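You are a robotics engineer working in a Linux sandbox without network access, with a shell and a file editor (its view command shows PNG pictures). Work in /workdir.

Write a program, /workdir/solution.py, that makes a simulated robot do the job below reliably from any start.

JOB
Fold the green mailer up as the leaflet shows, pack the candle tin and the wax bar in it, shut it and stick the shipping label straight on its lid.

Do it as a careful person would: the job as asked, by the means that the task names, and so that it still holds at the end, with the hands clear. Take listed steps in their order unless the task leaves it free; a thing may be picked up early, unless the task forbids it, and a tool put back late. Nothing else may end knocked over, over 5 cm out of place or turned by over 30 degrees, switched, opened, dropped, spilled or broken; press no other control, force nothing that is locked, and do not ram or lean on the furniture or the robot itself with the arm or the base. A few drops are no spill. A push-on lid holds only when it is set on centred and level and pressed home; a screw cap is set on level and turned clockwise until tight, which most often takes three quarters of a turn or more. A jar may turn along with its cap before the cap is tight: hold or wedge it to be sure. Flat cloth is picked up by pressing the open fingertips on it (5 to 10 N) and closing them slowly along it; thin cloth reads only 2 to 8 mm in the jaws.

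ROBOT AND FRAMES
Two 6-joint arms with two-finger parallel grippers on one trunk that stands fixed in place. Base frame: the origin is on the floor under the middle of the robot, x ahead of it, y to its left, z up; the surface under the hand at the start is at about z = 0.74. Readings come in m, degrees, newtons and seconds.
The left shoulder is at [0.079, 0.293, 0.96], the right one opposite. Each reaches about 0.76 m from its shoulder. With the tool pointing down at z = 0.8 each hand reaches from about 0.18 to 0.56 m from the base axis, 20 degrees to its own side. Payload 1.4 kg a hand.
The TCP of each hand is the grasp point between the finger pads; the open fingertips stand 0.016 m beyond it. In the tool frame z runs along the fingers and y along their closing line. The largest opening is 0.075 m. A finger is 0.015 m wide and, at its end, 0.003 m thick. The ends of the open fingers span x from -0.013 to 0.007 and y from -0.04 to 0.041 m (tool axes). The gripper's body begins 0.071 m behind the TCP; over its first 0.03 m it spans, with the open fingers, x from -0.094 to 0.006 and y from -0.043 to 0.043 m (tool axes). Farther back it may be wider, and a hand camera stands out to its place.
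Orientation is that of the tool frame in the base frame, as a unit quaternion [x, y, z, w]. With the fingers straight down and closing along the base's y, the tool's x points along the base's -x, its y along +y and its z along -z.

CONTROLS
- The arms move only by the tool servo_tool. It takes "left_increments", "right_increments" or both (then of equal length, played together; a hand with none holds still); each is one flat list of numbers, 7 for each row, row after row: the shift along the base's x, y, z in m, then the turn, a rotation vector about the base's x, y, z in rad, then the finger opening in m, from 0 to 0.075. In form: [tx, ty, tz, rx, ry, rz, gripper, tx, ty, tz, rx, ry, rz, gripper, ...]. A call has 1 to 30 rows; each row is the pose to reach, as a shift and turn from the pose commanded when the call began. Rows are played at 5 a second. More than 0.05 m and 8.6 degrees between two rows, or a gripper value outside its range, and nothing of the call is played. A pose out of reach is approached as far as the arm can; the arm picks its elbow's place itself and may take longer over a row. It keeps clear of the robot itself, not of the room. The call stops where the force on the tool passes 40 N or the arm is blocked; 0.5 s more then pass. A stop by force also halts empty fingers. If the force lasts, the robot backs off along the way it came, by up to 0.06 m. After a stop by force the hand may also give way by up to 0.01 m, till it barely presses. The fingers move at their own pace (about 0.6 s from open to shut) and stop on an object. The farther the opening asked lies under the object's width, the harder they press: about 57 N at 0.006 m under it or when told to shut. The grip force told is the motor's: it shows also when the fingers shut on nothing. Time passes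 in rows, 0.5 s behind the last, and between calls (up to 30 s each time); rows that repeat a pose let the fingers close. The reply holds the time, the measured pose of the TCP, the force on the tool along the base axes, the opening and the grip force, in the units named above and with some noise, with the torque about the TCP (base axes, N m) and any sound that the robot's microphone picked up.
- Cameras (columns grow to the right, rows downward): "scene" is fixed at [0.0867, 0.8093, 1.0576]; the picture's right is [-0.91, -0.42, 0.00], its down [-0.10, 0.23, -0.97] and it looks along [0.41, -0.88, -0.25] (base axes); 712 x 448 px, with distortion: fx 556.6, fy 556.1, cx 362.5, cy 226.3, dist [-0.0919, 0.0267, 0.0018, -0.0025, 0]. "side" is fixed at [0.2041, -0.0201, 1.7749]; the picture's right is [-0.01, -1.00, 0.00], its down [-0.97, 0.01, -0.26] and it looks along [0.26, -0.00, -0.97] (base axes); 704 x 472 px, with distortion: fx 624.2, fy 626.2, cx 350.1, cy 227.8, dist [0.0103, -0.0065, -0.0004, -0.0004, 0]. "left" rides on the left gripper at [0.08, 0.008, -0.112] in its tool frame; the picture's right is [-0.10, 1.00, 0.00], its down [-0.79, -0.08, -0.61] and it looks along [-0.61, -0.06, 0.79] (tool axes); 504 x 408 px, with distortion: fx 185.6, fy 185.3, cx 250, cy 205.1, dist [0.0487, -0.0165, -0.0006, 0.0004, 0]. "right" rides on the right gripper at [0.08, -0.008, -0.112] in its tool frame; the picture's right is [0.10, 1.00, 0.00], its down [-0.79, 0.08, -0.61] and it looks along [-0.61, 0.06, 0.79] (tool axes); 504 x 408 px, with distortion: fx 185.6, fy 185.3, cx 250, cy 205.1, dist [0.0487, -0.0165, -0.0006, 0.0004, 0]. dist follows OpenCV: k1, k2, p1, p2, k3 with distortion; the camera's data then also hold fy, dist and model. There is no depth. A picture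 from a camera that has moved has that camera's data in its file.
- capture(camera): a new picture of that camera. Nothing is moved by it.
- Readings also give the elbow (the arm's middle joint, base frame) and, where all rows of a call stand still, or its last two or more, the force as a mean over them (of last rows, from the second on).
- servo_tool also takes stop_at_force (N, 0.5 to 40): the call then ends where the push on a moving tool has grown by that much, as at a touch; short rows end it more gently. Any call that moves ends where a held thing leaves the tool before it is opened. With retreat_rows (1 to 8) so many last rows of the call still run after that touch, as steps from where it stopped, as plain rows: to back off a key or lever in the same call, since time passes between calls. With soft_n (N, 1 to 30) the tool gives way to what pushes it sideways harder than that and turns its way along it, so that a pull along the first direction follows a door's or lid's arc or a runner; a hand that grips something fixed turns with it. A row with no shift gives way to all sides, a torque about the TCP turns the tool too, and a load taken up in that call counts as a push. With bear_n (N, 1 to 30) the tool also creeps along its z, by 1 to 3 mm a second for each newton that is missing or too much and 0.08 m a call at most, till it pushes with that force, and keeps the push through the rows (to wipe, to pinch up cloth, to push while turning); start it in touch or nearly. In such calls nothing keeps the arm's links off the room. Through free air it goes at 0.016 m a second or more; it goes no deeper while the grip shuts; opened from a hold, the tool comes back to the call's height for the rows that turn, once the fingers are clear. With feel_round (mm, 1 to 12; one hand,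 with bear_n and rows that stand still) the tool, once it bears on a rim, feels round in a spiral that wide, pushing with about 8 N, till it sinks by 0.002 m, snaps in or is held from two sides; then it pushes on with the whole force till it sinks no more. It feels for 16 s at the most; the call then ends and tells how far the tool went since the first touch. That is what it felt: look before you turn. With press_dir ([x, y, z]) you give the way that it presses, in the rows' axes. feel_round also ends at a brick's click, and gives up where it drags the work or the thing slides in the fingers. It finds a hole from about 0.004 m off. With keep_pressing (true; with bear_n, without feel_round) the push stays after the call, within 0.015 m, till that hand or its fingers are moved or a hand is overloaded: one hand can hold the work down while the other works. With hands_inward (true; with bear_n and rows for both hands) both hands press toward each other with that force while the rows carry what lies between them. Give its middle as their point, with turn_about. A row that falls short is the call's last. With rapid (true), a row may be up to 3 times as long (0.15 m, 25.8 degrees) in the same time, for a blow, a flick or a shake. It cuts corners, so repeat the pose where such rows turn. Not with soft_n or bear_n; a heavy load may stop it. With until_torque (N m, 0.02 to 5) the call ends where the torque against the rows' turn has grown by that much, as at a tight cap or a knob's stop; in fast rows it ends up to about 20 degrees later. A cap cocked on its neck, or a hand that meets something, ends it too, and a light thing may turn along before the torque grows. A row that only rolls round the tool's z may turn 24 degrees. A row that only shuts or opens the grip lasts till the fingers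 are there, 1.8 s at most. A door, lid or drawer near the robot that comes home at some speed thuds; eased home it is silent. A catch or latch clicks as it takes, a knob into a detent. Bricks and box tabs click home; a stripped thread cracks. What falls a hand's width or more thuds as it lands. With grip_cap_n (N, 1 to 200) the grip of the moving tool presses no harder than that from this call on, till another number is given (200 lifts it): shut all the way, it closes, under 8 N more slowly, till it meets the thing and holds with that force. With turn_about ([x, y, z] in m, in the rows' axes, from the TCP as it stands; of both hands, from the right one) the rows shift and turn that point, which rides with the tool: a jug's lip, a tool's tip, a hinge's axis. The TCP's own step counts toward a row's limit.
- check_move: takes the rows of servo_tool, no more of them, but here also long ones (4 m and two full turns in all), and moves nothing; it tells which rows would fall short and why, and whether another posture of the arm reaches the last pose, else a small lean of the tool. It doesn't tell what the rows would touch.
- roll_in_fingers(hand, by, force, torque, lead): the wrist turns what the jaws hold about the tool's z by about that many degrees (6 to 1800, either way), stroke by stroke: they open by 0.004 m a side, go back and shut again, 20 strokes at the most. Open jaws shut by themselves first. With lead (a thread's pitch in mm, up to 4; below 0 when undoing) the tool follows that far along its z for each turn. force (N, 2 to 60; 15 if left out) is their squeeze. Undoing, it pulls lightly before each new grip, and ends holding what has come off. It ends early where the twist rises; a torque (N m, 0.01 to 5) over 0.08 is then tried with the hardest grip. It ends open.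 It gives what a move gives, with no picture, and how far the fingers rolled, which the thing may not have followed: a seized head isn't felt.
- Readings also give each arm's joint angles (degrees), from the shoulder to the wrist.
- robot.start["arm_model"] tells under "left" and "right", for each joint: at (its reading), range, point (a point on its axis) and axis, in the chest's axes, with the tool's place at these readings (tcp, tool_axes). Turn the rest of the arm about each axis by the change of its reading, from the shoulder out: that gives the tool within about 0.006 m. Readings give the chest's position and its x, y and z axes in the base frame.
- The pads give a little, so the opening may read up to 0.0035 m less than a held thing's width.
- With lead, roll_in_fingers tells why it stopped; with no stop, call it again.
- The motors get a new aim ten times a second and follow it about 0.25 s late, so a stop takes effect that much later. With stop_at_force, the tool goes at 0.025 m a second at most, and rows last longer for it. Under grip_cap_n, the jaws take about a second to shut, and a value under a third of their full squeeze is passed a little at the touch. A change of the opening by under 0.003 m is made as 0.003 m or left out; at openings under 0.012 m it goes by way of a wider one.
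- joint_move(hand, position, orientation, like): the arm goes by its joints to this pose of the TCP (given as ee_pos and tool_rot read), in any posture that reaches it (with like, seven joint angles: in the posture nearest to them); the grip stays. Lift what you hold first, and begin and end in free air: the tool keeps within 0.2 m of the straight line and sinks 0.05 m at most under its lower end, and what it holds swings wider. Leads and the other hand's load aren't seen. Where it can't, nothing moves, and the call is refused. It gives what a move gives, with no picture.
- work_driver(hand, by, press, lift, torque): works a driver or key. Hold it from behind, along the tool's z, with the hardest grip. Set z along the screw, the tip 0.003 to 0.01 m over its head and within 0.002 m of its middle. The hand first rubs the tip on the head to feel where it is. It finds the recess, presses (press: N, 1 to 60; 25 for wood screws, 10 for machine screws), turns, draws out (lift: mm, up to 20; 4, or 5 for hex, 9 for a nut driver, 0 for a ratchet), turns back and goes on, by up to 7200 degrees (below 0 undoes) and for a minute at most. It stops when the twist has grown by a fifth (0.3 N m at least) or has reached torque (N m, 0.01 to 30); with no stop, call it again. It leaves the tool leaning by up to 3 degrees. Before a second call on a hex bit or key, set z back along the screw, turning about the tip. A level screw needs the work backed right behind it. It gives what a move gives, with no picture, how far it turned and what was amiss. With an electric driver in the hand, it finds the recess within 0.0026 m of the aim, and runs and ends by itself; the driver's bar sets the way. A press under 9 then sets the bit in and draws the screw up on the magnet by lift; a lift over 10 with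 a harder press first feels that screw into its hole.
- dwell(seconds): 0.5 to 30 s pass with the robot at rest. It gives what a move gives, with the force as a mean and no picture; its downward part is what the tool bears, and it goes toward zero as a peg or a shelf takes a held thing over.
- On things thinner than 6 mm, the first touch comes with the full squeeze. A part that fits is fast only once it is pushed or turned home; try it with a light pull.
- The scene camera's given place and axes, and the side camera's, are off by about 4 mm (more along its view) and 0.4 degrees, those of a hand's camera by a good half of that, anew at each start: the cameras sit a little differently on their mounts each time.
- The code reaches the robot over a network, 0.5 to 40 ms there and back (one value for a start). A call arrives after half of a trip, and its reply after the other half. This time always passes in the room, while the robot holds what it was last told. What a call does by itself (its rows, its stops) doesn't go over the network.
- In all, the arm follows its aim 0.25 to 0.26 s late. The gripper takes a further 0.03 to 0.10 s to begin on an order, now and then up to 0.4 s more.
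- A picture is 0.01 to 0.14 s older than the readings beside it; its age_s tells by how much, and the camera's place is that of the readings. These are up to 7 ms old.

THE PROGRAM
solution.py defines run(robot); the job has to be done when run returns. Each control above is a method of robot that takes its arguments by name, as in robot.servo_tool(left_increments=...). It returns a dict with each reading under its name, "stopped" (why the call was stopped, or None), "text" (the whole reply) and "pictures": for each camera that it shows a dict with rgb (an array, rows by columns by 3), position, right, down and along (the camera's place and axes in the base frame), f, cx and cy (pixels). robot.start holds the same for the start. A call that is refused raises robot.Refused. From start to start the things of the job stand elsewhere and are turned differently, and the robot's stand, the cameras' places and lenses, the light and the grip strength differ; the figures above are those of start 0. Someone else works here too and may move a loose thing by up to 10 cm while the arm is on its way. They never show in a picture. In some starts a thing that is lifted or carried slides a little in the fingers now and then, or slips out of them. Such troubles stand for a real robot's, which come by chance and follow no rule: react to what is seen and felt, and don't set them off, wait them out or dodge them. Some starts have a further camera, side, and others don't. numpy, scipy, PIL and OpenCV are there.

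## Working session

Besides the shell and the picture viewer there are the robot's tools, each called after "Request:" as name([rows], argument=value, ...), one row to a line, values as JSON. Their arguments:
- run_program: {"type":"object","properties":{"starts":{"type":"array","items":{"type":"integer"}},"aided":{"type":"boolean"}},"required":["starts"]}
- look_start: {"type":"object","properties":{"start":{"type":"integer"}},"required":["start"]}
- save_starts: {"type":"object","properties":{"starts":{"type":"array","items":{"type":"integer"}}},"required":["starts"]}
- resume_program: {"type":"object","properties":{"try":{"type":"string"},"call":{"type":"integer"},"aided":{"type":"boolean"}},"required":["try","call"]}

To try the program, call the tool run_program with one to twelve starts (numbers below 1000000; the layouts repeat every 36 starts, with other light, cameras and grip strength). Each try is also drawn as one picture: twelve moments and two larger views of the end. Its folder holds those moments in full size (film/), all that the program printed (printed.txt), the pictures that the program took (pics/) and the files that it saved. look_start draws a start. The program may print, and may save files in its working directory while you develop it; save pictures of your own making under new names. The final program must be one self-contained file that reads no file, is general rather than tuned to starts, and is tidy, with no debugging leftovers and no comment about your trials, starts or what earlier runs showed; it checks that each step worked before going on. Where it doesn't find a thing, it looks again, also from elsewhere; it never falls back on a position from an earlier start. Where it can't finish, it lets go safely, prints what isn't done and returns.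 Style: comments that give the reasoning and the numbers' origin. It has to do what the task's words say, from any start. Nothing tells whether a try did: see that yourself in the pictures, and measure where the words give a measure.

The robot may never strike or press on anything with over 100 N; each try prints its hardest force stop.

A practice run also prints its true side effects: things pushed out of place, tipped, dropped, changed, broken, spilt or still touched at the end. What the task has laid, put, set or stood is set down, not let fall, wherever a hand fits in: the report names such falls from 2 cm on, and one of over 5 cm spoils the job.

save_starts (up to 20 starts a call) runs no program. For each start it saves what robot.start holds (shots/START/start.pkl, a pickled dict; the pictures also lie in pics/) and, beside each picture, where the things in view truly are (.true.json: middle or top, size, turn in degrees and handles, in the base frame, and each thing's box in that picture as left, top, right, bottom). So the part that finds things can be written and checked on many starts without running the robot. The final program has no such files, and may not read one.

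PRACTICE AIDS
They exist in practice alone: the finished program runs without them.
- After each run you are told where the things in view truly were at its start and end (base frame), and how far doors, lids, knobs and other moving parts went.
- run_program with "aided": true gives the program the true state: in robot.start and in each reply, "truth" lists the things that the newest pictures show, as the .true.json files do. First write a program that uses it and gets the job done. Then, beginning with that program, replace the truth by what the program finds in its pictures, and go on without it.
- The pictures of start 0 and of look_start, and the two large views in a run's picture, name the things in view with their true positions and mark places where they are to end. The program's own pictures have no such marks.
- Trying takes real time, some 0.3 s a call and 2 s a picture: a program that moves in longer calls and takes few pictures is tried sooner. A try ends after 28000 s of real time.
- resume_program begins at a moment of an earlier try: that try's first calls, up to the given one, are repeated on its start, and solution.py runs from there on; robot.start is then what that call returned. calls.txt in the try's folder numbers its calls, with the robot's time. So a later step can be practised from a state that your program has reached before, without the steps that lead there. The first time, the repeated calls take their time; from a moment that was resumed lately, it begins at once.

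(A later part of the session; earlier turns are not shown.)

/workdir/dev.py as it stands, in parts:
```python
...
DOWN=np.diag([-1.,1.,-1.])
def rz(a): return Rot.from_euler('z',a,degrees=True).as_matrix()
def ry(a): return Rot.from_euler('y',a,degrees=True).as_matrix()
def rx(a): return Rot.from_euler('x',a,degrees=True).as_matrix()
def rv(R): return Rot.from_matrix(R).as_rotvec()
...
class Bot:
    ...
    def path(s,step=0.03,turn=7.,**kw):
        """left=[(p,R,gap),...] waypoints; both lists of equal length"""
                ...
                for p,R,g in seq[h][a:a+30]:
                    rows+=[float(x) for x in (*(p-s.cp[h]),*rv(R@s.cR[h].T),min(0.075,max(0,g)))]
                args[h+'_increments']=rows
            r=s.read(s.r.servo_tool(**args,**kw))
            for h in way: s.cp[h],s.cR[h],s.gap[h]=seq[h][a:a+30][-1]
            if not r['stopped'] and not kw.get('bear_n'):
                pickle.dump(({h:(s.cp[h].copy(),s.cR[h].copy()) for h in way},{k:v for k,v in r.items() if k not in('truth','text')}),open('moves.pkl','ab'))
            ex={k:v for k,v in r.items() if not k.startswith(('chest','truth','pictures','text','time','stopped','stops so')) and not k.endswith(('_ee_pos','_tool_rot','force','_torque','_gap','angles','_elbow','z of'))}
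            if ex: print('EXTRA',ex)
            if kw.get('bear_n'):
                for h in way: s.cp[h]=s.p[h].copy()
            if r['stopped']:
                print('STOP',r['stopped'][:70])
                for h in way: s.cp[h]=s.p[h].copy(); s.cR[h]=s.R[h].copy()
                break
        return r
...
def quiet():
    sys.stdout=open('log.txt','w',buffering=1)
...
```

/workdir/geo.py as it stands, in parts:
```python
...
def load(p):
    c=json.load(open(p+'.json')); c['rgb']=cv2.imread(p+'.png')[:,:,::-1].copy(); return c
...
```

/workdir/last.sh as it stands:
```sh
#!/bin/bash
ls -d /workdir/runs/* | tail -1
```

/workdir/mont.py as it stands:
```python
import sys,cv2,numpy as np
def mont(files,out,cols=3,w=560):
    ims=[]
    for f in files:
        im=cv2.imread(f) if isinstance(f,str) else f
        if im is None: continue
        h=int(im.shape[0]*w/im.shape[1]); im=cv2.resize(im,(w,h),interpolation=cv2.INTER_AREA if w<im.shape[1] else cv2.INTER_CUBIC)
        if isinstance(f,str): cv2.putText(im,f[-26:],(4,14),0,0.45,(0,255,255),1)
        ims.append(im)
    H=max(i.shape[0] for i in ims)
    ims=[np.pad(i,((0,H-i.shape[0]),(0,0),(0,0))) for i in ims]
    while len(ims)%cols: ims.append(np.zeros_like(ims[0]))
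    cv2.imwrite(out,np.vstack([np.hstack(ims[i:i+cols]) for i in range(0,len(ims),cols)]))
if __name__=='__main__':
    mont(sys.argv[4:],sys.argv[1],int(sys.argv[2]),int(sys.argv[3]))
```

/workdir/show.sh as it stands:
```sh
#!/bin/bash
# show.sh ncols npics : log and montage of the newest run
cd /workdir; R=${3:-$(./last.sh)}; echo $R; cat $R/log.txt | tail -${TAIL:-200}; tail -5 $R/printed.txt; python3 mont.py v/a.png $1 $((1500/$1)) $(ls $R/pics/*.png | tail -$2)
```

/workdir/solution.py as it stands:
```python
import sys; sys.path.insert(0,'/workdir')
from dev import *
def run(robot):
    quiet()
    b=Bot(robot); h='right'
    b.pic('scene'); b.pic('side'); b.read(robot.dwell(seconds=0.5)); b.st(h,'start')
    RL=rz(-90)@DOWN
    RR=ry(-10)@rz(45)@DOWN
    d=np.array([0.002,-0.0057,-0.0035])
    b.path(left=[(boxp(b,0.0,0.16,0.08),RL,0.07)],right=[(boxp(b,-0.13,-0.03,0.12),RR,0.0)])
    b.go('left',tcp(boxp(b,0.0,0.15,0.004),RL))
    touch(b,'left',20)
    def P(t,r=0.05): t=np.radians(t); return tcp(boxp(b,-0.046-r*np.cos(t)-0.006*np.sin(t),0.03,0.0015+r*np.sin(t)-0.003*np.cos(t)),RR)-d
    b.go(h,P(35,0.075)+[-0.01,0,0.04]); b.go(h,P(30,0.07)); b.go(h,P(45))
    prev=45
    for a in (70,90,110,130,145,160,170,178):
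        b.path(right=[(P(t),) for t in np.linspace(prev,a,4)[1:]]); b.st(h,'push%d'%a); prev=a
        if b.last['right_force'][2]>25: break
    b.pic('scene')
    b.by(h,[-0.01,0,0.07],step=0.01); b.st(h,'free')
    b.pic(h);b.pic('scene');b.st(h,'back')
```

Request:
resume_program(try="018_start20", call=24, aided=true)

```text
start 20: the program ran to its end; ended at 46 s after 26 calls; force stops 0; side effects: sp mailer left side is still touched; sp mailer left roll is still touched; picture: runs/019_start20/film.png
truly, at the start (base frame, m): green mailer middle [0.415, 0.004, 0.741], turned -95.0 degrees; candle tin middle [0.532, 0.243, 0.75], turned -123.0 degrees; green mailer inside top [0.419, 0.003, 0.743], turned -95.0 degrees; wax bar middle [0.627, 0.405, 0.749], turned 169.0 degrees; shipping label middle [0.454, -0.318, 0.815], turned -105.0 degrees; green mailer right front ear middle [0.329, -0.1, 0.741], turned to -0.0 degrees (shut 90.0, open 0.0); green mailer right outer wall middle [0.404, -0.121, 0.741], turned to -0.0 degrees (shut 90.0, open 0.0); green mailer right wall top middle [0.401, -0.156, 0.741], turned to -0.0 degrees (shut 90.0, open 0.0); green mailer right inner wall middle [0.399, -0.19, 0.741], turned to -0.0 degrees (shut 90.0, open 0.0); green mailer front wall middle [0.337, 0.01, 0.741], turned to -0.0 degrees (shut 90.0, open 0.0); green mailer left front ear middle [0.348, 0.12, 0.741], turned to -0.0 degrees (shut 90.0, open 0.0); green mailer left inner wall middle [0.431, 0.197, 0.741], turned to -0.0 degrees (shut 90.0, open 0.0); green mailer left wall top middle [0.428, 0.163, 0.741], turned to -0.0 degrees (shut 90.0, open 0.0); green mailer right back ear middle [0.482, -0.113, 0.741], turned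 to 0.0 degrees (shut 90.0, open 0.0); green mailer left outer wall middle [0.425, 0.128, 0.741], turned to -0.0 degrees (shut 90.0, open 0.0); green mailer back wall middle [0.493, -0.003, 0.741], turned to -0.0 degrees (shut 90.0, open 0.0)
truly, at the end (base frame, m): green mailer middle [0.424, 0.007, 0.742], turned -92.0 degrees; candle tin middle [0.532, 0.243, 0.75], turned -123.0 degrees; green mailer inside top [0.428, 0.007, 0.743], turned -92.0 degrees; wax bar middle [0.627, 0.405, 0.749], turned 169.0 degrees; shipping label middle [0.454, -0.318, 0.815], turned -105.0 degrees; green mailer left wall top middle [0.429, 0.167, 0.741], turned to 0.3 degrees (shut 90.0, open 0.0); green mailer left outer wall middle [0.427, 0.132, 0.741], turned to -0.0 degrees (shut 90.0, open 0.0); green mailer left inner wall middle [0.43, 0.201, 0.742], turned to 0.1 degrees (shut 90.0, open 0.0); green mailer left front ear middle [0.365, 0.119, 0.767], turned to -0.0 degrees (shut 90.0, open 0.0); green mailer left back ear middle [0.503, 0.115, 0.742], turned to 0.0 degrees (shut 90.0, open 0.0); green mailer front wall middle [0.361, 0.009, 0.768], turned to 59.1 degrees (shut 90.0, open 0.0); green mailer right front ear middle [0.359, -0.101, 0.767], turned to -0.0 degrees (shut 90.0, open 0.0); green mailer left lid wing middle [0.58, 0.107, 0.742], turned to 0.0 degrees (shut 90.0, open 0.0); green mailer back wall middle [0.502, 0.005, 0.742], turned to 0.1 degrees (shut 90.0, open 0.0); green mailer right outer wall middle [0.42, -0.118, 0.742], turned to 0.2 degrees (shut 90.0, open 0.0); green mailer lid middle [0.578, 0.002, 0.742], turned to 0.1 degrees (shut 90.0, open 0.0)
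truly, parts that move: green mailer right front ear turns from 90 (shut) to 0 (open) degrees: -0 at the start, -0 to -0 on the way, -0 at the end; green mailer right outer wall turns from 90 (shut) to 0 (open) degrees: -0 at the start, -0 to 0.7 on the way, 0.2 at the end; green mailer right wall top turns from 90 (shut) to 0 (open) degrees: -0 at the start, -0 to -0 on the way, -0 at the end; green mailer right inner wall turns from 90 (shut) to 0 (open) degrees: -0 at the start, -0 to -0 on the way, -0 at the end; green mailer front wall turns from 90 (shut) to 0 (open) degrees: -0 at the start, -0 to 107.8 on the way, 59.1 at the end; green mailer left front ear turns from 90 (shut) to 0 (open) degrees: -0 at the start, -0 to -0 on the way, -0 at the end; green mailer left inner wall turns from 90 (shut) to 0 (open) degrees: -0 at the start, -0 to 0.1 on the way, 0.1 at the end; green mailer left wall top turns from 90 (shut) to 0 (open) degrees: -0 at the start, -0 to 0.3 on the way, 0.3 at the end
```

```bash
cd /workdir; ./show.sh 3 3
```

```text
/workdir/runs/019_start20
start r 28.2 [359.3 -15.3 842. ] e [-2.5 -3.   0.7] rot [-0.7  0.6  0. ] F [1.4, 1.4, -2.2] T [0.03, 0.01, -0.02] g 50.0 0.1  B=0.2 F=59.2 Rbe=0.8 Rout=0.2 |424 7 742 y-92 t0
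touch l 36.8 [427.2 160.1 761. ] e [-2.   3.2 10. ] rot [1.3 0.3 0.2] F [-5.5, -1.1, 20.7] T [-0.14, -0.52, -0.11] g 69.5 0.1  F=59.1 Ltop=0.2 Rout=0.2 |424 7 742 y-92 t0
EXTRA {'right hand out of reach, approached as far as the arm can': 'row 2 (row 2: the arm would meet the other arm; short by 0.014 m and 0.0 degrees)'}
EXTRA {'right hand out of reach, approached as far as the arm can': 'row 1 (row 1: the arm would meet the other arm; short by 0.021 m and 0.0 degrees)'}
EXTRA {'right hand out of reach, approached as far as the arm can': 'row 1 (row 1: the arm would meet the other arm; short by 0.024 m and 0.0 degrees)'}
EXTRA {'right hand out of reach, approached as far as the arm can': 'row 1 (row 1: the arm would meet the other arm; short by 0.007 m and 0.0 degrees)'}
push70 r 39.9 [294.    7.5 852.2] e [-57.6 -37.6  45.5] rot [-0.3  1.2  0.9] F [0.1, -1.0, 1.4] T [-0.03, 0.02, 0.03] g 0.0 40.9  F=59.1 Ltop=0.3 Rout=0.2 |424 7 742 y-92 t0
EXTRA {'right hand out of reach, approached as far as the arm can': 'row 1 (row 1: the arm would meet the other arm; short by 0.006 m and 0.0 degrees)'}
push90 r 40.6 [293.9   7.4 852.2] e [-74.4 -37.1  41.4] rot [-0.3  1.2  0.9] F [0.4, -1.1, 2.1] T [-0.01, 0.02, 0.03] g 0.0 41.0  F=59.1 Ltop=0.3 Rout=0.2 |424 7 742 y-92 t0
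EXTRA {'right hand out of reach, approached as far as the arm can': 'row 1 (row 1: the arm would meet the other arm; short by 0.006 m and 0.0 degrees)'}
push110 r 41.4 [293.9   7.4 852.1] e [-91.9 -36.5  43.3] rot [-0.3  1.2  0.9] F [-1.0, -1.1, 0.7] T [-0.05, 0.01, 0.02] g 0.0 41.0  F=59.1 Ltop=0.3 Rout=0.2 |424 7 742 y-92 t0
EXTRA {'right hand out of reach, approached as far as the arm can': 'row 1 (row 1: the arm would meet the other arm; short by 0.006 m and 0.0 degrees)'}
push130 r 42.1 [293.9   7.4 852.1] e [-107.9  -35.9   51.1] rot [-0.3  1.2  0.9] F [0.3, -0.6, 1.5] T [-0.04, 0.01, 0.05] g 0.0 41.4  F=59.1 Ltop=0.3 Rout=0.2 |424 7 742 y-92 t0
EXTRA {'right hand out of reach, approached as far as the arm can': 'row 1 (row 1: the arm would meet the other arm; short by 0.005 m and 0.0 degrees)'}
push145 r 42.8 [293.9   7.2 852.1] e [-117.9  -35.8   60.2] rot [-0.4  1.2  0.8] F [-1.7, -1.4, 1.9] T [-0.03, 0.01, 0.05] g 0.0 40.4  F=59.1 Ltop=0.3 Rout=0.2 |424 7 742 y-92 t0
EXTRA {'right hand out of reach, approached as far as the arm can': 'row 1 (row 1: the arm would meet the other arm; short by 0.005 m and 0.0 degrees)'}
push160 r 43.5 [293.9   7.1 852.1] e [-125.3  -35.6   71.4] rot [-0.4  1.2  0.8] F [-1.0, -0.6, 1.7] T [-0.01, 0.04, 0.04] g 0.0 40.9  F=59.1 Ltop=0.3 Rout=0.2 |424 7 742 y-92 t0
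EXTRA {'right hand out of reach, approached as far as the arm can': 'row 2 (row 2: the arm would meet the other arm; short by 0.006 m and 0.0 degrees)'}
push170 r 44.4 [293.8   7.1 852. ] e [-128.7  -35.5   79.6] rot [-0.4  1.2  0.8] F [-0.4, -0.9, 1.4] T [-0.01, 0.05, 0.04] g 0.0 41.2  F=59.1 Ltop=0.3 Rout=0.2 |424 7 742 y-92 t0
EXTRA {'right hand out of reach, approached as far as the arm can': 'row 2 (row 2: the arm would meet the other arm; short by 0.004 m and 0.0 degrees)'}
push178 r 45.3 [293.8   7.1 852. ] e [-130.2  -35.5   86.5] rot [-0.4  1.2  0.8] F [0.6, -1.3, 1.1] T [-0.03, 0.02, 0.05] g 0.0 41.1  F=59.1 Ltop=0.3 Rout=0.2 |424 7 742 y-92 t0
EXTRA {'right hand out of reach, approached as far as the arm can': 'row 3 (row 3: the arm would meet the other arm; short by 0.003 m and 0.0 degrees)'}
free r 46.5 [292.6   8.3 870.3] e [-121.4  -34.3   34.8] rot [-0.1  1.2  0.8] F [0.9, -0.1, -2.0] T [0.06, 0.03, 0.04] g 0.0 40.4  F=59.1 Ltop=0.3 Rout=0.2 |424 7 742 y-92 t0
back r 46.5 [292.6   8.3 870.3] e [-121.4  -34.3   34.8] rot [-0.1  1.2  0.8] F [0.9, -0.1, -2.0] T [0.06, 0.03, 0.04] g 0.0 40.4  F=59.1 Ltop=0.3 Rout=0.2 |424 7 742 y-92 t0
```

View /workdir/v/a.png

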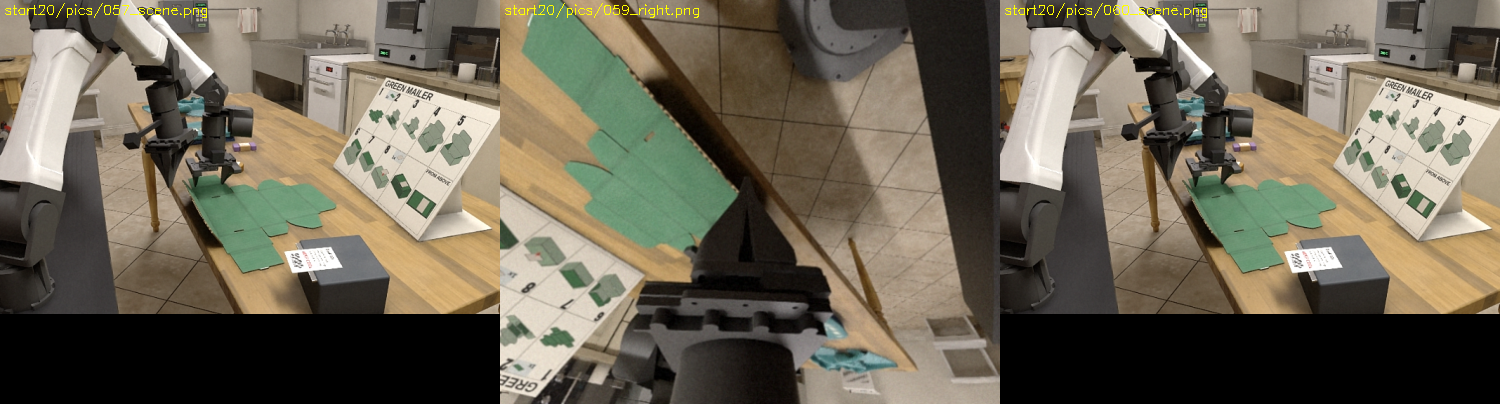

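```bash
cd /workdir; sed -i "s/RL=rz(-90)@DOWN/RL=rx(-18)@rz(-90)@DOWN/; s/RR=ry(-10)@rz(45)@DOWN/RR=rx(25)@ry(-10)@rz(45)@DOWN/; s/np.sin(t),0.03,0.0015/np.sin(t),-0.0,0.0015/; s/boxp(b,-0.13,-0.03,0.12)/boxp(b,-0.11,-0.03,0.12)/; s/P(35,0.075)+\[-0.01,0,0.04\]/P(35,0.075)+[0,0,0.04]/" solution.py; sed -i "s/if ex: print('EXTRA',ex)/if ex: print('EXTRA',str(list(ex.values()))[:110])/" dev.py
```

```text
(no output)
```

Request:
resume_program(try="018_start20", call=24, aided=true)

```text
start 20: the program ran to its end; ended at 50 s after 25 calls; force stops 0; side effects: sp mailer left inner is still touched; picture: runs/020_start20/film.png
truly, at the start (base frame, m): green mailer middle [0.415, 0.004, 0.741], turned -95.0 degrees; candle tin middle [0.532, 0.243, 0.75], turned -123.0 degrees; green mailer inside top [0.419, 0.003, 0.743], turned -95.0 degrees; wax bar middle [0.627, 0.405, 0.749], turned 169.0 degrees; shipping label middle [0.454, -0.318, 0.815], turned -105.0 degrees; green mailer right front ear middle [0.329, -0.1, 0.741], turned to -0.0 degrees (shut 90.0, open 0.0); green mailer right outer wall middle [0.404, -0.121, 0.741], turned to -0.0 degrees (shut 90.0, open 0.0); green mailer right wall top middle [0.401, -0.156, 0.741], turned to -0.0 degrees (shut 90.0, open 0.0); green mailer right inner wall middle [0.399, -0.19, 0.741], turned to -0.0 degrees (shut 90.0, open 0.0); green mailer front wall middle [0.337, 0.01, 0.741], turned to -0.0 degrees (shut 90.0, open 0.0); green mailer left front ear middle [0.348, 0.12, 0.741], turned to -0.0 degrees (shut 90.0, open 0.0); green mailer left inner wall middle [0.431, 0.197, 0.741], turned to -0.0 degrees (shut 90.0, open 0.0); green mailer left wall top middle [0.428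, 0.163, 0.741], turned to -0.0 degrees (shut 90.0, open 0.0); green mailer right back ear middle [0.482, -0.113, 0.741], turned to 0.0 degrees (shut 90.0, open 0.0); green mailer left outer wall middle [0.425, 0.128, 0.741], turned to -0.0 degrees (shut 90.0, open 0.0); green mailer back wall middle [0.493, -0.003, 0.741], turned to -0.0 degrees (shut 90.0, open 0.0)
truly, at the end (base frame, m): green mailer middle [0.424, 0.007, 0.742], turned -92.0 degrees; candle tin middle [0.532, 0.243, 0.75], turned -123.0 degrees; green mailer inside top [0.428, 0.007, 0.743], turned -92.0 degrees; wax bar middle [0.627, 0.405, 0.749], turned 169.0 degrees; shipping label middle [0.454, -0.318, 0.815], turned -105.0 degrees; green mailer left wall top middle [0.429, 0.167, 0.741], turned to -0.5 degrees (shut 90.0, open 0.0); green mailer left inner wall middle [0.43, 0.201, 0.741], turned to 0.6 degrees (shut 90.0, open 0.0); green mailer left outer wall middle [0.428, 0.132, 0.742], turned to -0.0 degrees (shut 90.0, open 0.0); green mailer left front ear middle [0.365, 0.119, 0.767], turned to -0.0 degrees (shut 90.0, open 0.0); green mailer front wall middle [0.362, 0.009, 0.768], turned to 59.2 degrees (shut 90.0, open 0.0); green mailer left back ear middle [0.504, 0.115, 0.742], turned to 0.0 degrees (shut 90.0, open 0.0); green mailer back wall middle [0.502, 0.005, 0.742], turned to 0.1 degrees (shut 90.0, open 0.0); green mailer right front ear middle [0.359, -0.101, 0.767], turned to -0.0 degrees (shut 90.0, open 0.0); green mailer right outer wall middle [0.42, -0.118, 0.742], turned to 0.1 degrees (shut 90.0, open 0.0); green mailer right back ear middle [0.497, -0.105, 0.742], turned to 0.8 degrees (shut 90.0, open 0.0); green mailer left lid wing middle [0.581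, 0.107, 0.742], turned to 0.0 degrees (shut 90.0, open 0.0)
truly, parts that move: green mailer right front ear turns from 90 (shut) to 0 (open) degrees: -0 at the start, -0 to -0 on the way, -0 at the end; green mailer right outer wall turns from 90 (shut) to 0 (open) degrees: -0 at the start, -0 to 0.2 on the way, 0.1 at the end; green mailer right wall top turns from 90 (shut) to 0 (open) degrees: -0 at the start, -0 to -0 on the way, -0 at the end; green mailer right inner wall turns from 90 (shut) to 0 (open) degrees: -0 at the start, -0 to -0 on the way, -0 at the end; green mailer front wall turns from 90 (shut) to 0 (open) degrees: -0 at the start, -0 to 59.2 on the way, 59.2 at the end; green mailer left front ear turns from 90 (shut) to 0 (open) degrees: -0 at the start, -0 to -0 on the way, -0 at the end; green mailer left inner wall turns from 90 (shut) to 0 (open) degrees: -0 at the start, -0 to 0.6 on the way, 0.6 at the end; green mailer left wall top turns from 90 (shut) to 0 (open) degrees: -0 at the start, -0.5 to -0 on the way, -0.5 at the end
```

```bash
cd /workdir; ./show.sh 3 3
```

```text
/workdir/runs/020_start20
start r 28.2 [359.3 -15.3 842. ] e [-2.5 -3.   0.7] rot [-0.7  0.6  0. ] F [1.4, 1.4, -2.2] T [0.03, 0.01, -0.02] g 50.0 0.1  B=0.2 F=59.2 Rbe=0.8 Rout=0.2 |424 7 742 y-92 t0
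touch l 36.2 [424.8 166.6 760.7] e [-4.4  4.7  9. ] rot [0.9 1.4 0.5] F [-5.9, 5.3, 22.8] T [0.0, -0.63, 0.06] g 69.5 0.0  F=59.1 Lin=0.5 Ltop=-0.4 Rout=0.2 |424 7 742 y-92 t0
push70 r 39.9 [350.5   8.1 811.2] e [-0.  -0.3  6. ] rot [0.1 0.  0.2] F [-3.2, -2.0, 1.0] T [0.01, -0.05, -0.04] g 0.0 40.8  F=59.2 Lin=0.6 Ltop=-0.5 |424 7 742 y-92 t0
push90 r 41.0 [367.6   6.8 814.6] e [ 0.3 -1.1  5.3] rot [-0.1  0.1  0. ] F [-3.8, -2.4, 1.3] T [0.01, -0.04, -0.09] g 0.0 41.1  F=59.2 Lin=0.6 Ltop=-0.5 |424 7 742 y-92 t0
push110 r 42.1 [384.6   5.4 812.7] e [-0.1 -1.8  5.4] rot [-0.1  0.1  0. ] F [-4.8, -2.8, 1.0] T [0.0, -0.02, -0.06] g 0.0 41.1  F=59.2 Lin=0.6 Ltop=-0.5 Rbe=0.8 |424 7 742 y-92 t0
push130 r 43.2 [400.7   4.3 805. ] e [-0.1 -2.4  5.5] rot [-0.3  0.2  0. ] F [-4.5, -3.7, 0.3] T [0.03, -0.05, -0.08] g 0.0 41.1  F=59.2 Lin=0.6 Ltop=-0.5 Rbe=0.8 |424 7 742 y-92 t0
push145 r 44.3 [409.9   3.7 796.1] e [-0.8 -2.6  5.7] rot [-0.4  0.4  0. ] F [-4.0, -1.7, 0.8] T [0.0, -0.02, 0.0] g 0.0 40.8  F=59.2 Lin=0.6 Ltop=-0.5 Rbe=0.8 |424 7 742 y-92 t0
push160 r 45.5 [414.8   1.7 784. ] e [-3.4 -4.4  4.8] rot [-0.9  0.9  0.2] F [-4.6, -3.0, 1.8] T [-0.03, 0.01, -0.05] g 0.0 40.9  F=59.2 Lin=0.6 Ltop=-0.5 Rbe=0.8 |424 7 742 y-92 t0
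push170 r 46.6 [418.    1.8 775.7] e [-3.4 -4.2  4.8] rot [-0.9  0.9  0.2] F [-3.9, -1.7, 0.9] T [-0.04, 0.04, -0.04] g 0.0 41.0  F=59.2 Lin=0.6 Ltop=-0.5 Rbe=0.8 |424 7 742 y-92 t0
push178 r 47.7 [419.8   1.4 768.1] e [-3.2 -4.5  4.1] rot [-0.9  1.   0.2] F [-4.0, -1.9, 1.9] T [-0.04, 0.06, -0.03] g 0.0 41.1  F=59.2 Lin=0.6 Ltop=-0.5 Rbe=0.8 |424 7 742 y-92 t0
free r 49.8 [413.7   4.  833.5] e [ 0.7 -1.9 -0.5] rot [-0.3  0.3  0.8] F [0.0, 0.1, -2.2] T [0.03, -0.04, 0.04] g 0.0 40.4  F=59.2 Lin=0.6 Ltop=-0.5 Rbe=0.8 |424 7 742 y-92 t0
back r 49.8 [413.7   4.  833.5] e [ 0.7 -1.9 -0.5] rot [-0.3  0.3  0.8] F [0.0, 0.1, -2.2] T [0.03, -0.04, 0.04] g 0.0 40.4  F=59.2 Lin=0.6 Ltop=-0.5 Rbe=0.8 |424 7 742 y-92 t0
```

```bash
cd /workdir; sed -i "s/np.sin(t),-0.0,0.0015/np.sin(t),-0.025,0.0015/; s/def P(t,r=0.05)/def P(t,r=0.044)/; s/d=np.array(\[0.002,-0.0057,-0.0035\])/d=np.array([0.002,-0.0057,0.0])/" solution.py
```

```text
(no output)
```

Request:
resume_program(try="018_start20", call=24, aided=true)

```text
start 20: the program ran to its end; ended at 50 s after 25 calls; force stops 0; side effects: sp mailer left roll is still touched; sp mailer left inner is still touched; picture: runs/021_start20/film.png
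truly, at the start (base frame, m): green mailer middle [0.415, 0.004, 0.741], turned -95.0 degrees; candle tin middle [0.532, 0.243, 0.75], turned -123.0 degrees; green mailer inside top [0.419, 0.003, 0.743], turned -95.0 degrees; wax bar middle [0.627, 0.405, 0.749], turned 169.0 degrees; shipping label middle [0.454, -0.318, 0.815], turned -105.0 degrees; green mailer right front ear middle [0.329, -0.1, 0.741], turned to -0.0 degrees (shut 90.0, open 0.0); green mailer right outer wall middle [0.404, -0.121, 0.741], turned to -0.0 degrees (shut 90.0, open 0.0); green mailer right wall top middle [0.401, -0.156, 0.741], turned to -0.0 degrees (shut 90.0, open 0.0); green mailer right inner wall middle [0.399, -0.19, 0.741], turned to -0.0 degrees (shut 90.0, open 0.0); green mailer front wall middle [0.337, 0.01, 0.741], turned to -0.0 degrees (shut 90.0, open 0.0); green mailer left front ear middle [0.348, 0.12, 0.741], turned to -0.0 degrees (shut 90.0, open 0.0); green mailer left inner wall middle [0.431, 0.197, 0.741], turned to -0.0 degrees (shut 90.0, open 0.0); green mailer left wall top middle [0.428, 0.163, 0.741], turned to -0.0 degrees (shut 90.0, open 0.0); green mailer right back ear middle [0.482, -0.113, 0.741], turned to 0.0 degrees (shut 90.0, open 0.0); green mailer left outer wall middle [0.425, 0.128, 0.741], turned to -0.0 degrees (shut 90.0, open 0.0); green mailer back wall middle [0.493, -0.003, 0.741], turned to -0.0 degrees (shut 90.0, open 0.0)
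truly, at the end (base frame, m): green mailer middle [0.571, 0.028, 0.742], turned -42.0 degrees; candle tin middle [0.532, 0.243, 0.75], turned -123.0 degrees; green mailer inside top [0.574, 0.031, 0.743], turned -42.0 degrees; wax bar middle [0.627, 0.405, 0.749], turned 169.0 degrees; shipping label middle [0.454, -0.318, 0.815], turned -105.0 degrees; green mailer left inner wall middle [0.427, 0.158, 0.741], turned to 0.5 degrees (shut 90.0, open 0.0); green mailer left wall top middle [0.452, 0.135, 0.741], turned to -0.4 degrees (shut 90.0, open 0.0); green mailer front wall middle [0.531, -0.016, 0.77], turned to 65.1 degrees (shut 90.0, open 0.0); green mailer left outer wall middle [0.478, 0.112, 0.742], turned to -0.1 degrees (shut 90.0, open 0.0); green mailer left back ear middle [0.54, 0.158, 0.742], turned to 0.1 degrees (shut 90.0, open 0.0); green mailer left front ear middle [0.45, 0.058, 0.769], turned to -0.0 degrees (shut 90.0, open 0.0); green mailer right front ear middle [0.614, -0.09, 0.769], turned to -0.0 degrees (shut 90.0, open 0.0); green mailer left lid wing middle [0.596, 0.212, 0.742], turned to 0.1 degrees (shut 90.0, open 0.0); green mailer right outer wall middle [0.664, -0.056, 0.742], turned to 0.1 degrees (shut 90.0, open 0.0); green mailer back wall middle [0.623, 0.086, 0.742], turned to 0.0 degrees (shut 90.0, open 0.0); green mailer right wall top middle [0.69, -0.079, 0.742], turned to 0.0 degrees (shut 90.0, open 0.0)
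truly, parts that move: green mailer right front ear turns from 90 (shut) to 0 (open) degrees: -0 at the start, -0 to -0 on the way, -0 at the end; green mailer right outer wall turns from 90 (shut) to 0 (open) degrees: -0 at the start, -0 to 0.2 on the way, 0.1 at the end; green mailer right wall top turns from 90 (shut) to 0 (open) degrees: -0 at the start, -0 to -0 on the way, 0 at the end; green mailer right inner wall turns from 90 (shut) to 0 (open) degrees: -0 at the start, -0 to -0 on the way, -0 at the end; green mailer front wall turns from 90 (shut) to 0 (open) degrees: -0 at the start, -0 to 115 on the way, 65.1 at the end; green mailer left front ear turns from 90 (shut) to 0 (open) degrees: -0 at the start, -0 to -0 on the way, -0 at the end; green mailer left inner wall turns from 90 (shut) to 0 (open) degrees: -0 at the start, -0 to 0.6 on the way, 0.5 at the end; green mailer left wall top turns from 90 (shut) to 0 (open) degrees: -0 at the start, -0.6 to -0 on the way, -0.4 at the end
```

```bash
cd /workdir; ./show.sh 3 3
```

```text
/workdir/runs/021_start20
start r 28.2 [359.3 -15.3 842. ] e [-2.5 -3.   0.7] rot [-0.7  0.6  0. ] F [1.4, 1.4, -2.2] T [0.03, 0.01, -0.02] g 50.0 0.1  B=0.2 F=59.2 Rbe=0.8 Rout=0.2 |424 7 742 y-92 t0
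touch l 36.2 [424.4 166.6 760.6] e [-4.8  4.7  8.9] rot [0.9 1.6 0.6] F [-5.2, 3.8, 22.2] T [0.01, -0.59, 0.04] g 69.5 0.1  F=59.1 Lin=0.4 Ltop=-0.3 Rout=0.2 |424 7 742 y-92 t0
push70 r 39.7 [345.5 -18.8 800.2] e [-6.2 -2.2  4.1] rot [-0.2  1.6  0.5] F [-4.5, -1.9, 0.9] T [0.03, -0.01, -0.02] g 0.0 40.5  F=75.9 Lin=0.6 Ltop=-0.5 |425 7 742 y-91 t0
push90 r 40.8 [361.3 -22.3 803.6] e [-6.5 -4.3  3.8] rot [-0.7  1.7  0.4] F [-5.9, -3.1, 2.3] T [0.02, -0.08, -0.07] g 0.0 41.0  F=82.8 Lin=0.6 Ltop=-0.6 |431 5 742 y-89 t0
push110 r 41.9 [384.3 -24.7 803.1] e [-5.8 -3.1  4.9] rot [-0.3  1.6  0.4] F [-5.4, -3.4, 2.8] T [0.06, -0.04, -0.04] g 0.0 40.9  F=98.3 Lin=0.6 Ltop=-0.5 Rbe=0.8 |437 4 742 y-87 t0
push130 r 43.0 [404.8 -25.3 797.3] e [-6.4 -2.2  5.9] rot [-0.1  1.8  0.5] F [-6.0, -2.7, 2.1] T [0.01, -0.04, -0.02] g 0.0 40.9  F=113.0 Lin=0.6 Ltop=-0.6 Rbe=0.8 |442 3 742 y-86 t0
push145 r 44.2 [419.  -25.8 789.5] e [-6.6 -2.   6. ] rot [-0.   1.9  0.5] F [-5.6, -2.6, 4.5] T [0.02, -0.04, -0.05] g 0.0 40.5  F=114.3 Lin=0.6 Ltop=-0.5 Rbe=0.8 |457 1 742 y-81 t0
push160 r 45.3 [443.4 -27.9 779.9] e [-6.1 -2.2  6.3] rot [0.  1.7 0.5] F [-5.5, -2.1, 3.4] T [0.0, -0.04, -0.05] g 0.0 40.8  F=115.0 Lin=0.5 Ltop=-0.5 Rbe=0.8 |483 0 742 y-73 t0
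push170 r 46.6 [477.8 -28.5 773.2] e [-4.2 -2.5  6.8] rot [-0.1  1.2  0.4] F [-6.1, -2.6, 2.5] T [0.0, -0.12, 0.01] g 0.0 40.3  F=113.7 Lin=0.5 Ltop=-0.5 Rbe=0.8 |516 5 742 y-61 t0
push178 r 47.9 [520.6 -21.9 767.3] e [-0.8 -3.   7. ] rot [-0.2  0.6  0.2] F [-6.0, -3.0, 2.6] T [0.05, -0.1, -0.06] g 0.0 40.8  F=97.3 Lin=0.3 Ltop=-0.3 |567 25 742 y-44 t0
free r 50.0 [511.3 -21.3 829.6] e [-0.1 -2.4 -0.7] rot [-0.2  0.6  0.7] F [0.8, 0.6, -2.3] T [0.04, -0.01, -0.03] g 0.0 41.1  F=65.1 Lin=0.5 Ltop=-0.4 |571 28 742 y-42 t0
back r 50.0 [511.3 -21.3 829.6] e [-0.1 -2.4 -0.7] rot [-0.2  0.6  0.7] F [0.8, 0.6, -2.3] T [0.04, -0.01, -0.03] g 0.0 41.1  F=65.1 Lin=0.5 Ltop=-0.4 |571 28 742 y-42 t0
```

```bash
cd /workdir
cat > kin.py <<'E'
"""closed-form IK of the arms and link frames"""
import numpy as np
SH={'left':np.array([0.06,0.3,0.96]),'right':np.array([0.06,-0.3,0.96])}
L1,L2,L4,LW,OFF=0.264,0.2522,0.074,0.1666,0.0440
def ik(h,p,R):
    """returns q (deg: az,j2,j3,j4,j5,j6), frames dict, margin (deg to nearest limit; <0 out)"""
    W=p+R@np.array([-OFF,0,-LW]); t=R[:,2]
    d=W-SH[h]; az=np.arctan2(d[1],d[0]); r=np.array([np.cos(az),np.sin(az),0]); n=np.array([-r[1],r[0],0]); z=np.array([0,0,1.])
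    j5=np.arcsin(np.clip(t@n,-1,1)); a=t-(t@n)*n; a/=np.linalg.norm(a)
    P4=W-L4*a; P2=SH[h]+0.02*r; e=P4-P2; D=np.linalg.norm(e)
    c=(L1*L1+D*D-L2*L2)/(2*L1*D)
    reach=(L1+L2-D)
    el=np.arctan2(e[2],e@r)+np.arccos(np.clip(c,-1,1))
    u=np.cos(el)*r+np.sin(el)*z; P3=P2+L1*u; f=(P4-P3)/np.linalg.norm(P4-P3)
    ef=np.arctan2(f[2],f@r); ea=np.arctan2(a[2],a@r)
    q2=90-np.degrees(el); q3=np.degrees(el-ef)+13.8; q4=np.degrees(ef-ea)-13.8
    ax5=np.cross(a,n)            # radially out when the tool points down
    x0=-ax5; y0=np.cross(t,x0)
    j6=np.degrees(np.arctan2(R[:,0]@y0,R[:,0]@x0))
    q=np.array([np.degrees(az),q2,q3,q4,np.degrees(j5),j6])
    m=min(q2+88,118-q2,q3-2,175-q3,88-abs(q4),88-abs(q[4]),118-abs(j6),reach*1000)
    F={'upper':(P2,np.c_[u,n,np.cross(u,n)]),'fore':(P3,np.c_[f,n,np.cross(f,n)]),'l4':(W,np.c_[ax5,n,-a]),'l5':(W,np.c_[x0,y0,t]),'hand':(p,R)}
    return q,F,m
if __name__=='__main__':
    import pickle
    from scipy.spatial.transform import Rotation as Rot
    f=open('runs/021_start20/moves.pkl','rb')
    for i in range(12):
        _,l=pickle.load(f)
        for h in('left','right'):
            if i%4==0: print(h,ik(h,np.array(l[h+'_ee_pos']),Rot.from_quat(l[h+'_tool_rot']).as_matrix())[0].round(1),l[h+'_joint angles'])
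E
python3 kin.py; python3 -c "import mujoco" ; which gcc cc g++
```

```text
left [-18.3  31.9  99.7  42.8 -16.6  69.1] [18.3, 31.9, 0.0, 99.8, 42.7, 73.4, -69.1]
right [ 42.8  16.4 114.6  26.4  10.8   0.6] [42.9, 16.4, 0.0, 114.6, 26.4, 79.2, 0.6]
left [-18.9  39.2 103.2  33.  -16.7  69.6] [18.9, 39.3, 0.0, 103.1, 33.0, 73.3, -69.6]
right [ 42.8  16.3 114.7  25.9  10.8   1.1] [42.8, 16.4, 0.0, 114.7, 25.9, 79.1, 1.0]
left [-18.9  39.4 103.1  33.1 -16.6  69.6] [19.0, 39.4, 0.0, 103.1, 33.0, 73.4, -69.5]
right [ 43.6  24.9 121.7  10.6  10.9   2.2] [43.7, 25.0, 0.0, 121.5, 10.7, 79.2, 2.1]which: no gcc in (/usr/local/sbin:/usr/local/bin:/usr/sbin:/usr/bin:/sbin:/bin)
which: no cc in (/usr/local/sbin:/usr/local/bin:/usr/sbin:/usr/bin:/sbin:/bin)
which: no g++ in (/usr/local/sbin:/usr/local/bin:/usr/sbin:/usr/bin:/sbin:/bin)
```

```bash
cd /workdir; python3 -c "import mujoco; print(mujoco.__version__)"; python3 -V; pip list 2>/dev/null | head -50
cat > solution.py <<'E'
import sys,re; sys.path.insert(0,'/workdir')
from dev import *
import kin
def run(robot):
    quiet()
    b=Bot(robot); rng=np.random.default_rng(1)
    b.path(left=[([0.33,0.33,0.92],rz(-10)@DOWN,0.05)],right=[([0.33,-0.33,0.92],rz(10)@DOWN,0.05)])
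    def rand(h,body=False):
        s=1 if h=='left' else -1
        while 1:
            p=np.array([rng.uniform(0.3,0.52),s*rng.uniform(-0.05,0.12),rng.uniform(0.76,0.86)])
            if body: p=np.array([rng.uniform(0.08,0.2),s*rng.uniform(-0.05,0.25),rng.uniform(0.73,0.8)])
            R=rx(-s*rng.uniform(-10,55 if not body else 40))@ry(rng.uniform(-40,15))@rz(-s*rng.uniform(-60,130))@DOWN
            if kin.ik(h,p+[0.2*body,0,0],R)[2]>6: return p,R
    def row(h,p,R,g): return [float(x) for x in (*(p-b.cp[h]),*rv(R@b.cR[h].T),g)]
    out=[]
    for i in range(900):
        body=i%4==0
        pl,Rl=rand('left'); pr,Rr=rand('right',body); gl,gr=rng.choice([0.0,0.075],2)
        if body:
            p0=pr+[0.2,0,0]
            r=robot.check_move(right_increments=row('right',p0,Rr,gr)+row('right',pr,Rr,gr)); k=2
        else:
            d=np.array([rng.uniform(-0.08,0.08),-0.2,rng.uniform(0,0.05)]); p0=pr+d
            if kin.ik('right',p0,Rr)[2]<3: continue
            r=robot.check_move(left_increments=row('left',b.cp['left'],b.cR['left'],gl)+row('left',pl,Rl,gl)*2,right_increments=row('right',p0,Rr,gr)*2+row('right',pr,Rr,gr))
        out.append((body,pl,Rl,gl,p0,pr,Rr,gr,r['text']))
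        if i<12: print(body,r['text'])
    pickle.dump(out,open('coll.pkl','wb'))
E
```

```text
3.10.0
Python 3.13.15
```

Request:
run_program(starts=[20], aided=true)

```text
start 20: the program ran to its end; ended at 8 s after 849 calls; force stops 0; side effects: none; picture: runs/022_start20/film.png
truly, at the start (base frame, m): green mailer middle [0.415, 0.004, 0.741], turned -95.0 degrees; candle tin middle [0.532, 0.243, 0.75], turned -123.0 degrees; green mailer inside top [0.419, 0.003, 0.743], turned -95.0 degrees; wax bar middle [0.627, 0.405, 0.749], turned 169.0 degrees; shipping label middle [0.454, -0.318, 0.815], turned -105.0 degrees; green mailer right front ear middle [0.329, -0.1, 0.741], turned to -0.0 degrees (shut 90.0, open 0.0); green mailer right outer wall middle [0.404, -0.121, 0.741], turned to -0.0 degrees (shut 90.0, open 0.0); green mailer right wall top middle [0.401, -0.156, 0.741], turned to -0.0 degrees (shut 90.0, open 0.0); green mailer right inner wall middle [0.399, -0.19, 0.741], turned to -0.0 degrees (shut 90.0, open 0.0); green mailer front wall middle [0.337, 0.01, 0.741], turned to -0.0 degrees (shut 90.0, open 0.0); green mailer left front ear middle [0.348, 0.12, 0.741], turned to -0.0 degrees (shut 90.0, open 0.0); green mailer left inner wall middle [0.431, 0.197, 0.741], turned to -0.0 degrees (shut 90.0, open 0.0); green mailer left wall top middle [0.428, 0.163, 0.741], turned to -0.0 degrees (shut 90.0, open 0.0); green mailer right back ear middle [0.482, -0.113, 0.741], turned to 0.0 degrees (shut 90.0, open 0.0); green mailer left outer wall middle [0.425, 0.128, 0.741], turned to -0.0 degrees (shut 90.0, open 0.0); green mailer back wall middle [0.493, -0.003, 0.741], turned to -0.0 degrees (shut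 90.0, open 0.0)
truly, at the end (base frame, m): green mailer middle [0.415, 0.004, 0.741], turned -95.0 degrees; candle tin middle [0.532, 0.243, 0.75], turned -123.0 degrees; green mailer inside top [0.419, 0.003, 0.743], turned -95.0 degrees; wax bar middle [0.627, 0.405, 0.749], turned 169.0 degrees; shipping label middle [0.454, -0.318, 0.815], turned -105.0 degrees; label feeder middle [0.496, -0.329, 0.777], turned -105.0 degrees; green mailer right inner wall middle [0.399, -0.19, 0.741], turned to -0.0 degrees (shut 90.0, open 0.0); green mailer left inner wall middle [0.431, 0.197, 0.741], turned to -0.0 degrees (shut 90.0, open 0.0); green mailer right wall top middle [0.401, -0.156, 0.741], turned to -0.0 degrees (shut 90.0, open 0.0); green mailer left wall top middle [0.428, 0.163, 0.741], turned to -0.0 degrees (shut 90.0, open 0.0); green mailer left front ear middle [0.348, 0.12, 0.741], turned to -0.0 degrees (shut 90.0, open 0.0); green mailer left outer wall middle [0.425, 0.128, 0.741], turned to -0.0 degrees (shut 90.0, open 0.0); green mailer right outer wall middle [0.404, -0.121, 0.741], turned to -0.0 degrees (shut 90.0, open 0.0); green mailer right front ear middle [0.329, -0.1, 0.741], turned to -0.0 degrees (shut 90.0, open 0.0); green mailer right back ear middle [0.482, -0.113, 0.741], turned to 0.0 degrees (shut 90.0, open 0.0); green mailer left back ear middle [0.5, 0.107, 0.741], turned to 0.0 degrees (shut 90.0, open 0.0)
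truly, parts that move: green mailer right front ear turns from 90 (shut) to 0 (open) degrees: -0 at the start, -0 to -0 on the way, -0 at the end; green mailer right outer wall turns from 90 (shut) to 0 (open) degrees: -0 at the start, -0 to -0 on the way, -0 at the end; green mailer right wall top turns from 90 (shut) to 0 (open) degrees: -0 at the start, -0 to -0 on the way, -0 at the end; green mailer right inner wall turns from 90 (shut) to 0 (open) degrees: -0 at the start, -0 to -0 on the way, -0 at the end; green mailer front wall turns from 90 (shut) to 0 (open) degrees: -0 at the start, -0 to -0 on the way, -0 at the end; green mailer left front ear turns from 90 (shut) to 0 (open) degrees: -0 at the start, -0 to -0 on the way, -0 at the end; green mailer left inner wall turns from 90 (shut) to 0 (open) degrees: -0 at the start, -0 to -0 on the way, -0 at the end; green mailer left wall top turns from 90 (shut) to 0 (open) degrees: -0 at the start, -0 to -0 on the way, -0 at the end
```

```bash
cd /workdir; cut -c1-260 $(./last.sh)/log.txt
```

```text
True right hand would fall short: row 2 (row 2: the arm would meet the robot's body; short by 0.087 m and 0.0 degrees; no clear posture reaches the last pose from here)
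False every row is in reach
False every row is in reach
False every row is in reach
True right hand would fall short: row 2 (row 2: the arm would meet the robot's body; short by 0.119 m and 0.0 degrees; no clear posture reaches the last pose from here)
False every row is in reach
False every row is in reach
False every row is in reach
True right hand would fall short: row 2 (row 2: the arm would meet the robot's body; short by 0.072 m and 0.0 degrees; no clear posture reaches the last pose from here)
False every row is in reach
False right hand would fall short: row 3 (row 3: the arm would meet the other arm; short by 0.068 m and 0.0 degrees; another posture of the arm reaches the last pose)
False every row is in reach
```

```bash
cd /workdir; cat > cfit.py <<'E'
import pickle,re,numpy as np,kin,collections
from scipy.optimize import least_squares
np.set_printoptions(precision=1,suppress=True,linewidth=160)
D=pickle.load(open('runs/022_start20/coll.pkl','rb'))
cnt=collections.Counter(); B=[];Fr=[];BB=[]
for body,pl,Rl,gl,p0,pr,Rr,gr,t in D:
    m=re.search(r"right hand would fall short: row (\d).*?\(row (\d): ([^;]*); short by ([\d.]+) m and ([\d.]+)",t)
    key=(body,'left' in t,(m[2],m[3][:32]) if m else None); cnt[key]+=1
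    if 'left' in t: continue
    if not m:
        if not body: Fr.append((pl,Rl,gl,pr,Rr,gr))
        continue
    p=pr+(p0-pr)/np.linalg.norm(p0-pr)*float(m[4])
    if body and m[2]=='2' and 'body' in m[3]: BB.append((p,Rr,gr))
    if not body and m[2]=='3' and 'other arm' in m[3]: B.append((pl,Rl,gl,p,Rr,gr))
print(cnt,len(B),len(Fr),len(BB))
# spheres: link, centre mm, radius mm, share of the half gap along y
S=[('fore',(250,0,0),35,0),('fore',(200,0,20),30,0),('fore',(130,0,30),32,0),('fore',(50,0,40),35,0),
('l4',(0,0,74),35,0),('l4',(35,0,55),25,0),('l4',(55,0,0),35,0),('l4',(65,0,20),30,0),('l4',(65,0,-15),28,0),('l5',(0,0,0),32,0),('l5',(0,0,40),32,0),
('hand',(-44,0,-100),32,0),('hand',(90,0,-122),20,0),('hand',(40,0,-120),10,0)]
for s in(1,-1):
    S+=[('hand',(-10,s*28,-68),18,0),('hand',(-78,s*28,-68),18,0),('hand',(-44,s*28,-68),18,0),('hand',(-10,s*12,-45),13,s),('hand',(-82,s*12,-50),13,s),('hand',(-40,s*8,-30),11,s),('hand',(0,s*2,8),7,s),('hand',(-10,s*5,-15),12,s)]
X0=np.array([[*c,r] for _,c,r,_ in S],float)
def pack(h,p,R,g):
    F=kin.ik(h,p,R)[1]
    return np.array([F[l][0]+F[l][1][:,1]*sh*g/2 for l,_,_,sh in S])*1000,np.array([F[l][1] for l,_,_,_ in S])
def prep(L):
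    a=[pack('left',*x[:3]) for x in L]; b=[pack('right',*x[3:]) for x in L]
    return [np.array([k[i] for k in z]) for z in(a,b) for i in(0,1)]
PB,PF=prep(B),prep(Fr)
PBB=[np.array([pack('right',*x)[i] for x in BB]) for i in(0,1)]
def dist(X,P):
    a=P[0]+np.einsum('nsij,sj->nsi',P[1],X[:,:3]); b=P[2]+np.einsum('nsij,sj->nsi',P[3],X[:,:3])
    return (np.linalg.norm(a[:,:,None]-b[:,None],axis=-1)-X[:,3][:,None]-X[:,3]).reshape(len(a),-1)
def bdist(X,y):
    a=PBB[0]+np.einsum('nsij,sj->nsi',PBB[1],X[:,:3])
    d=np.stack([a[...,0]-y[0],a[...,2]-y[1],y[2]-a[...,2]],-1)
    return (np.linalg.norm(np.maximum(d,0),axis=-1)+np.minimum(d.max(-1),0)-X[:,3])
def res(x):
    X=X0+x[4:].reshape(-1,4)
    return np.r_[dist(X,PB).min(1)-x[0],np.minimum(dist(X,PF).min(1)-x[0],0),bdist(X,x[1:4]).min(1)-x[0],x[4:]/6]
x=np.r_[10,110,900,780,np.zeros(X0.size)]
r=least_squares(res,x,loss='soft_l1',f_scale=3,max_nfev=25); x=r.x; e=res(x); X=X0+x[4:].reshape(-1,4)
print(x[:4],'rms arm',e[:len(B)].std(),np.percentile(e[:len(B)],[2,16,84,98]),'free',e[len(B):len(B)+len(Fr)].min(),'body',e[len(B)+len(Fr):][:len(BB)].std())
i=dist(X,PB).argmin(1); c=collections.Counter(list(i//len(S))+list(i%len(S))); cb=collections.Counter(bdist(X,x[1:4]).argmin(1))
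for k,(s,v) in enumerate(zip(S,X)):
    if c[k]+cb[k]>3: print(s[0],v,s[3],c[k],cb[k])
pickle.dump((S,X,x[:4]),open('spheres.pkl','wb'))
E
python3 cfit.py
```

```text
Counter({(False, False, None): 437, (True, False, ('2', "the arm would meet the robot's b")): 211, (False, False, ('3', 'the arm would meet the other arm')): 161, (False, False, ('1', "the arm would meet the robot's b")): 14, (False, False, ('3', "the arm would meet the robot's b")): 5, (True, False, ('2', 'joint 3 at its end (1 is at the ')): 5, (False, True, ('3', 'the arm would meet the other arm')): 5, (True, False, ('1', "the arm would meet the robot's b")): 5, (True, False, None): 4, (False, True, None): 1}) 161 437 211
[-11.6 376.4 813.  809.2] rms arm 6.278614971807604 [-9.7 -3.2  3.5 18.8] free -10.680189367524008 body 1.9926171299084783
fore [260.8  -3.3   1.1  52.7] 0 17 0
l4 [46.2 -0.3 -1.3 36.4] 0 22 0
l4 [72.1 -2.5 11.1 40.2] 0 99 0
l4 [ 86.3  -6.8 -13.9  20.3] 0 28 0
l5 [ 8.2  7.3 -0.8 35.3] 0 11 0
hand [  58.3   -1.2 -104.8   14. ] 0 9 20
hand [-14.1  43.6 -82.2  12.3] 0 9 10
hand [-92.1  50.6 -66.6  12.6] 0 24 14
hand [-43.9  28.4 -71.4  10.9] 0 5 5
hand [  3.3  11.1 -40.9  11.5] 1 4 17
hand [-73.3  34.5 -39.7  12.6] 1 10 15
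hand [-44.3  20.7 -19.5  11.8] 1 6 13
hand [23.5 11.9 25.6 15.3] 1 11 1
hand [ -9.3   8.4 -15.2  13. ] 1 3 31
hand [ 13.1  -9.1 -62.9  13.6] 0 7 31
hand [-97.1 -45.5 -66.2  14.3] 0 27 9
hand [-43.8 -23.3 -66.   11.8] 0 5 17
hand [ -8.    3.2 -30.8  11.8] -1 3 18
hand [-47.5 -13.5 -31.5   9.6] -1 7 4
hand [ 12.5 -14.7   1.9  13. ] -1 4 5
```

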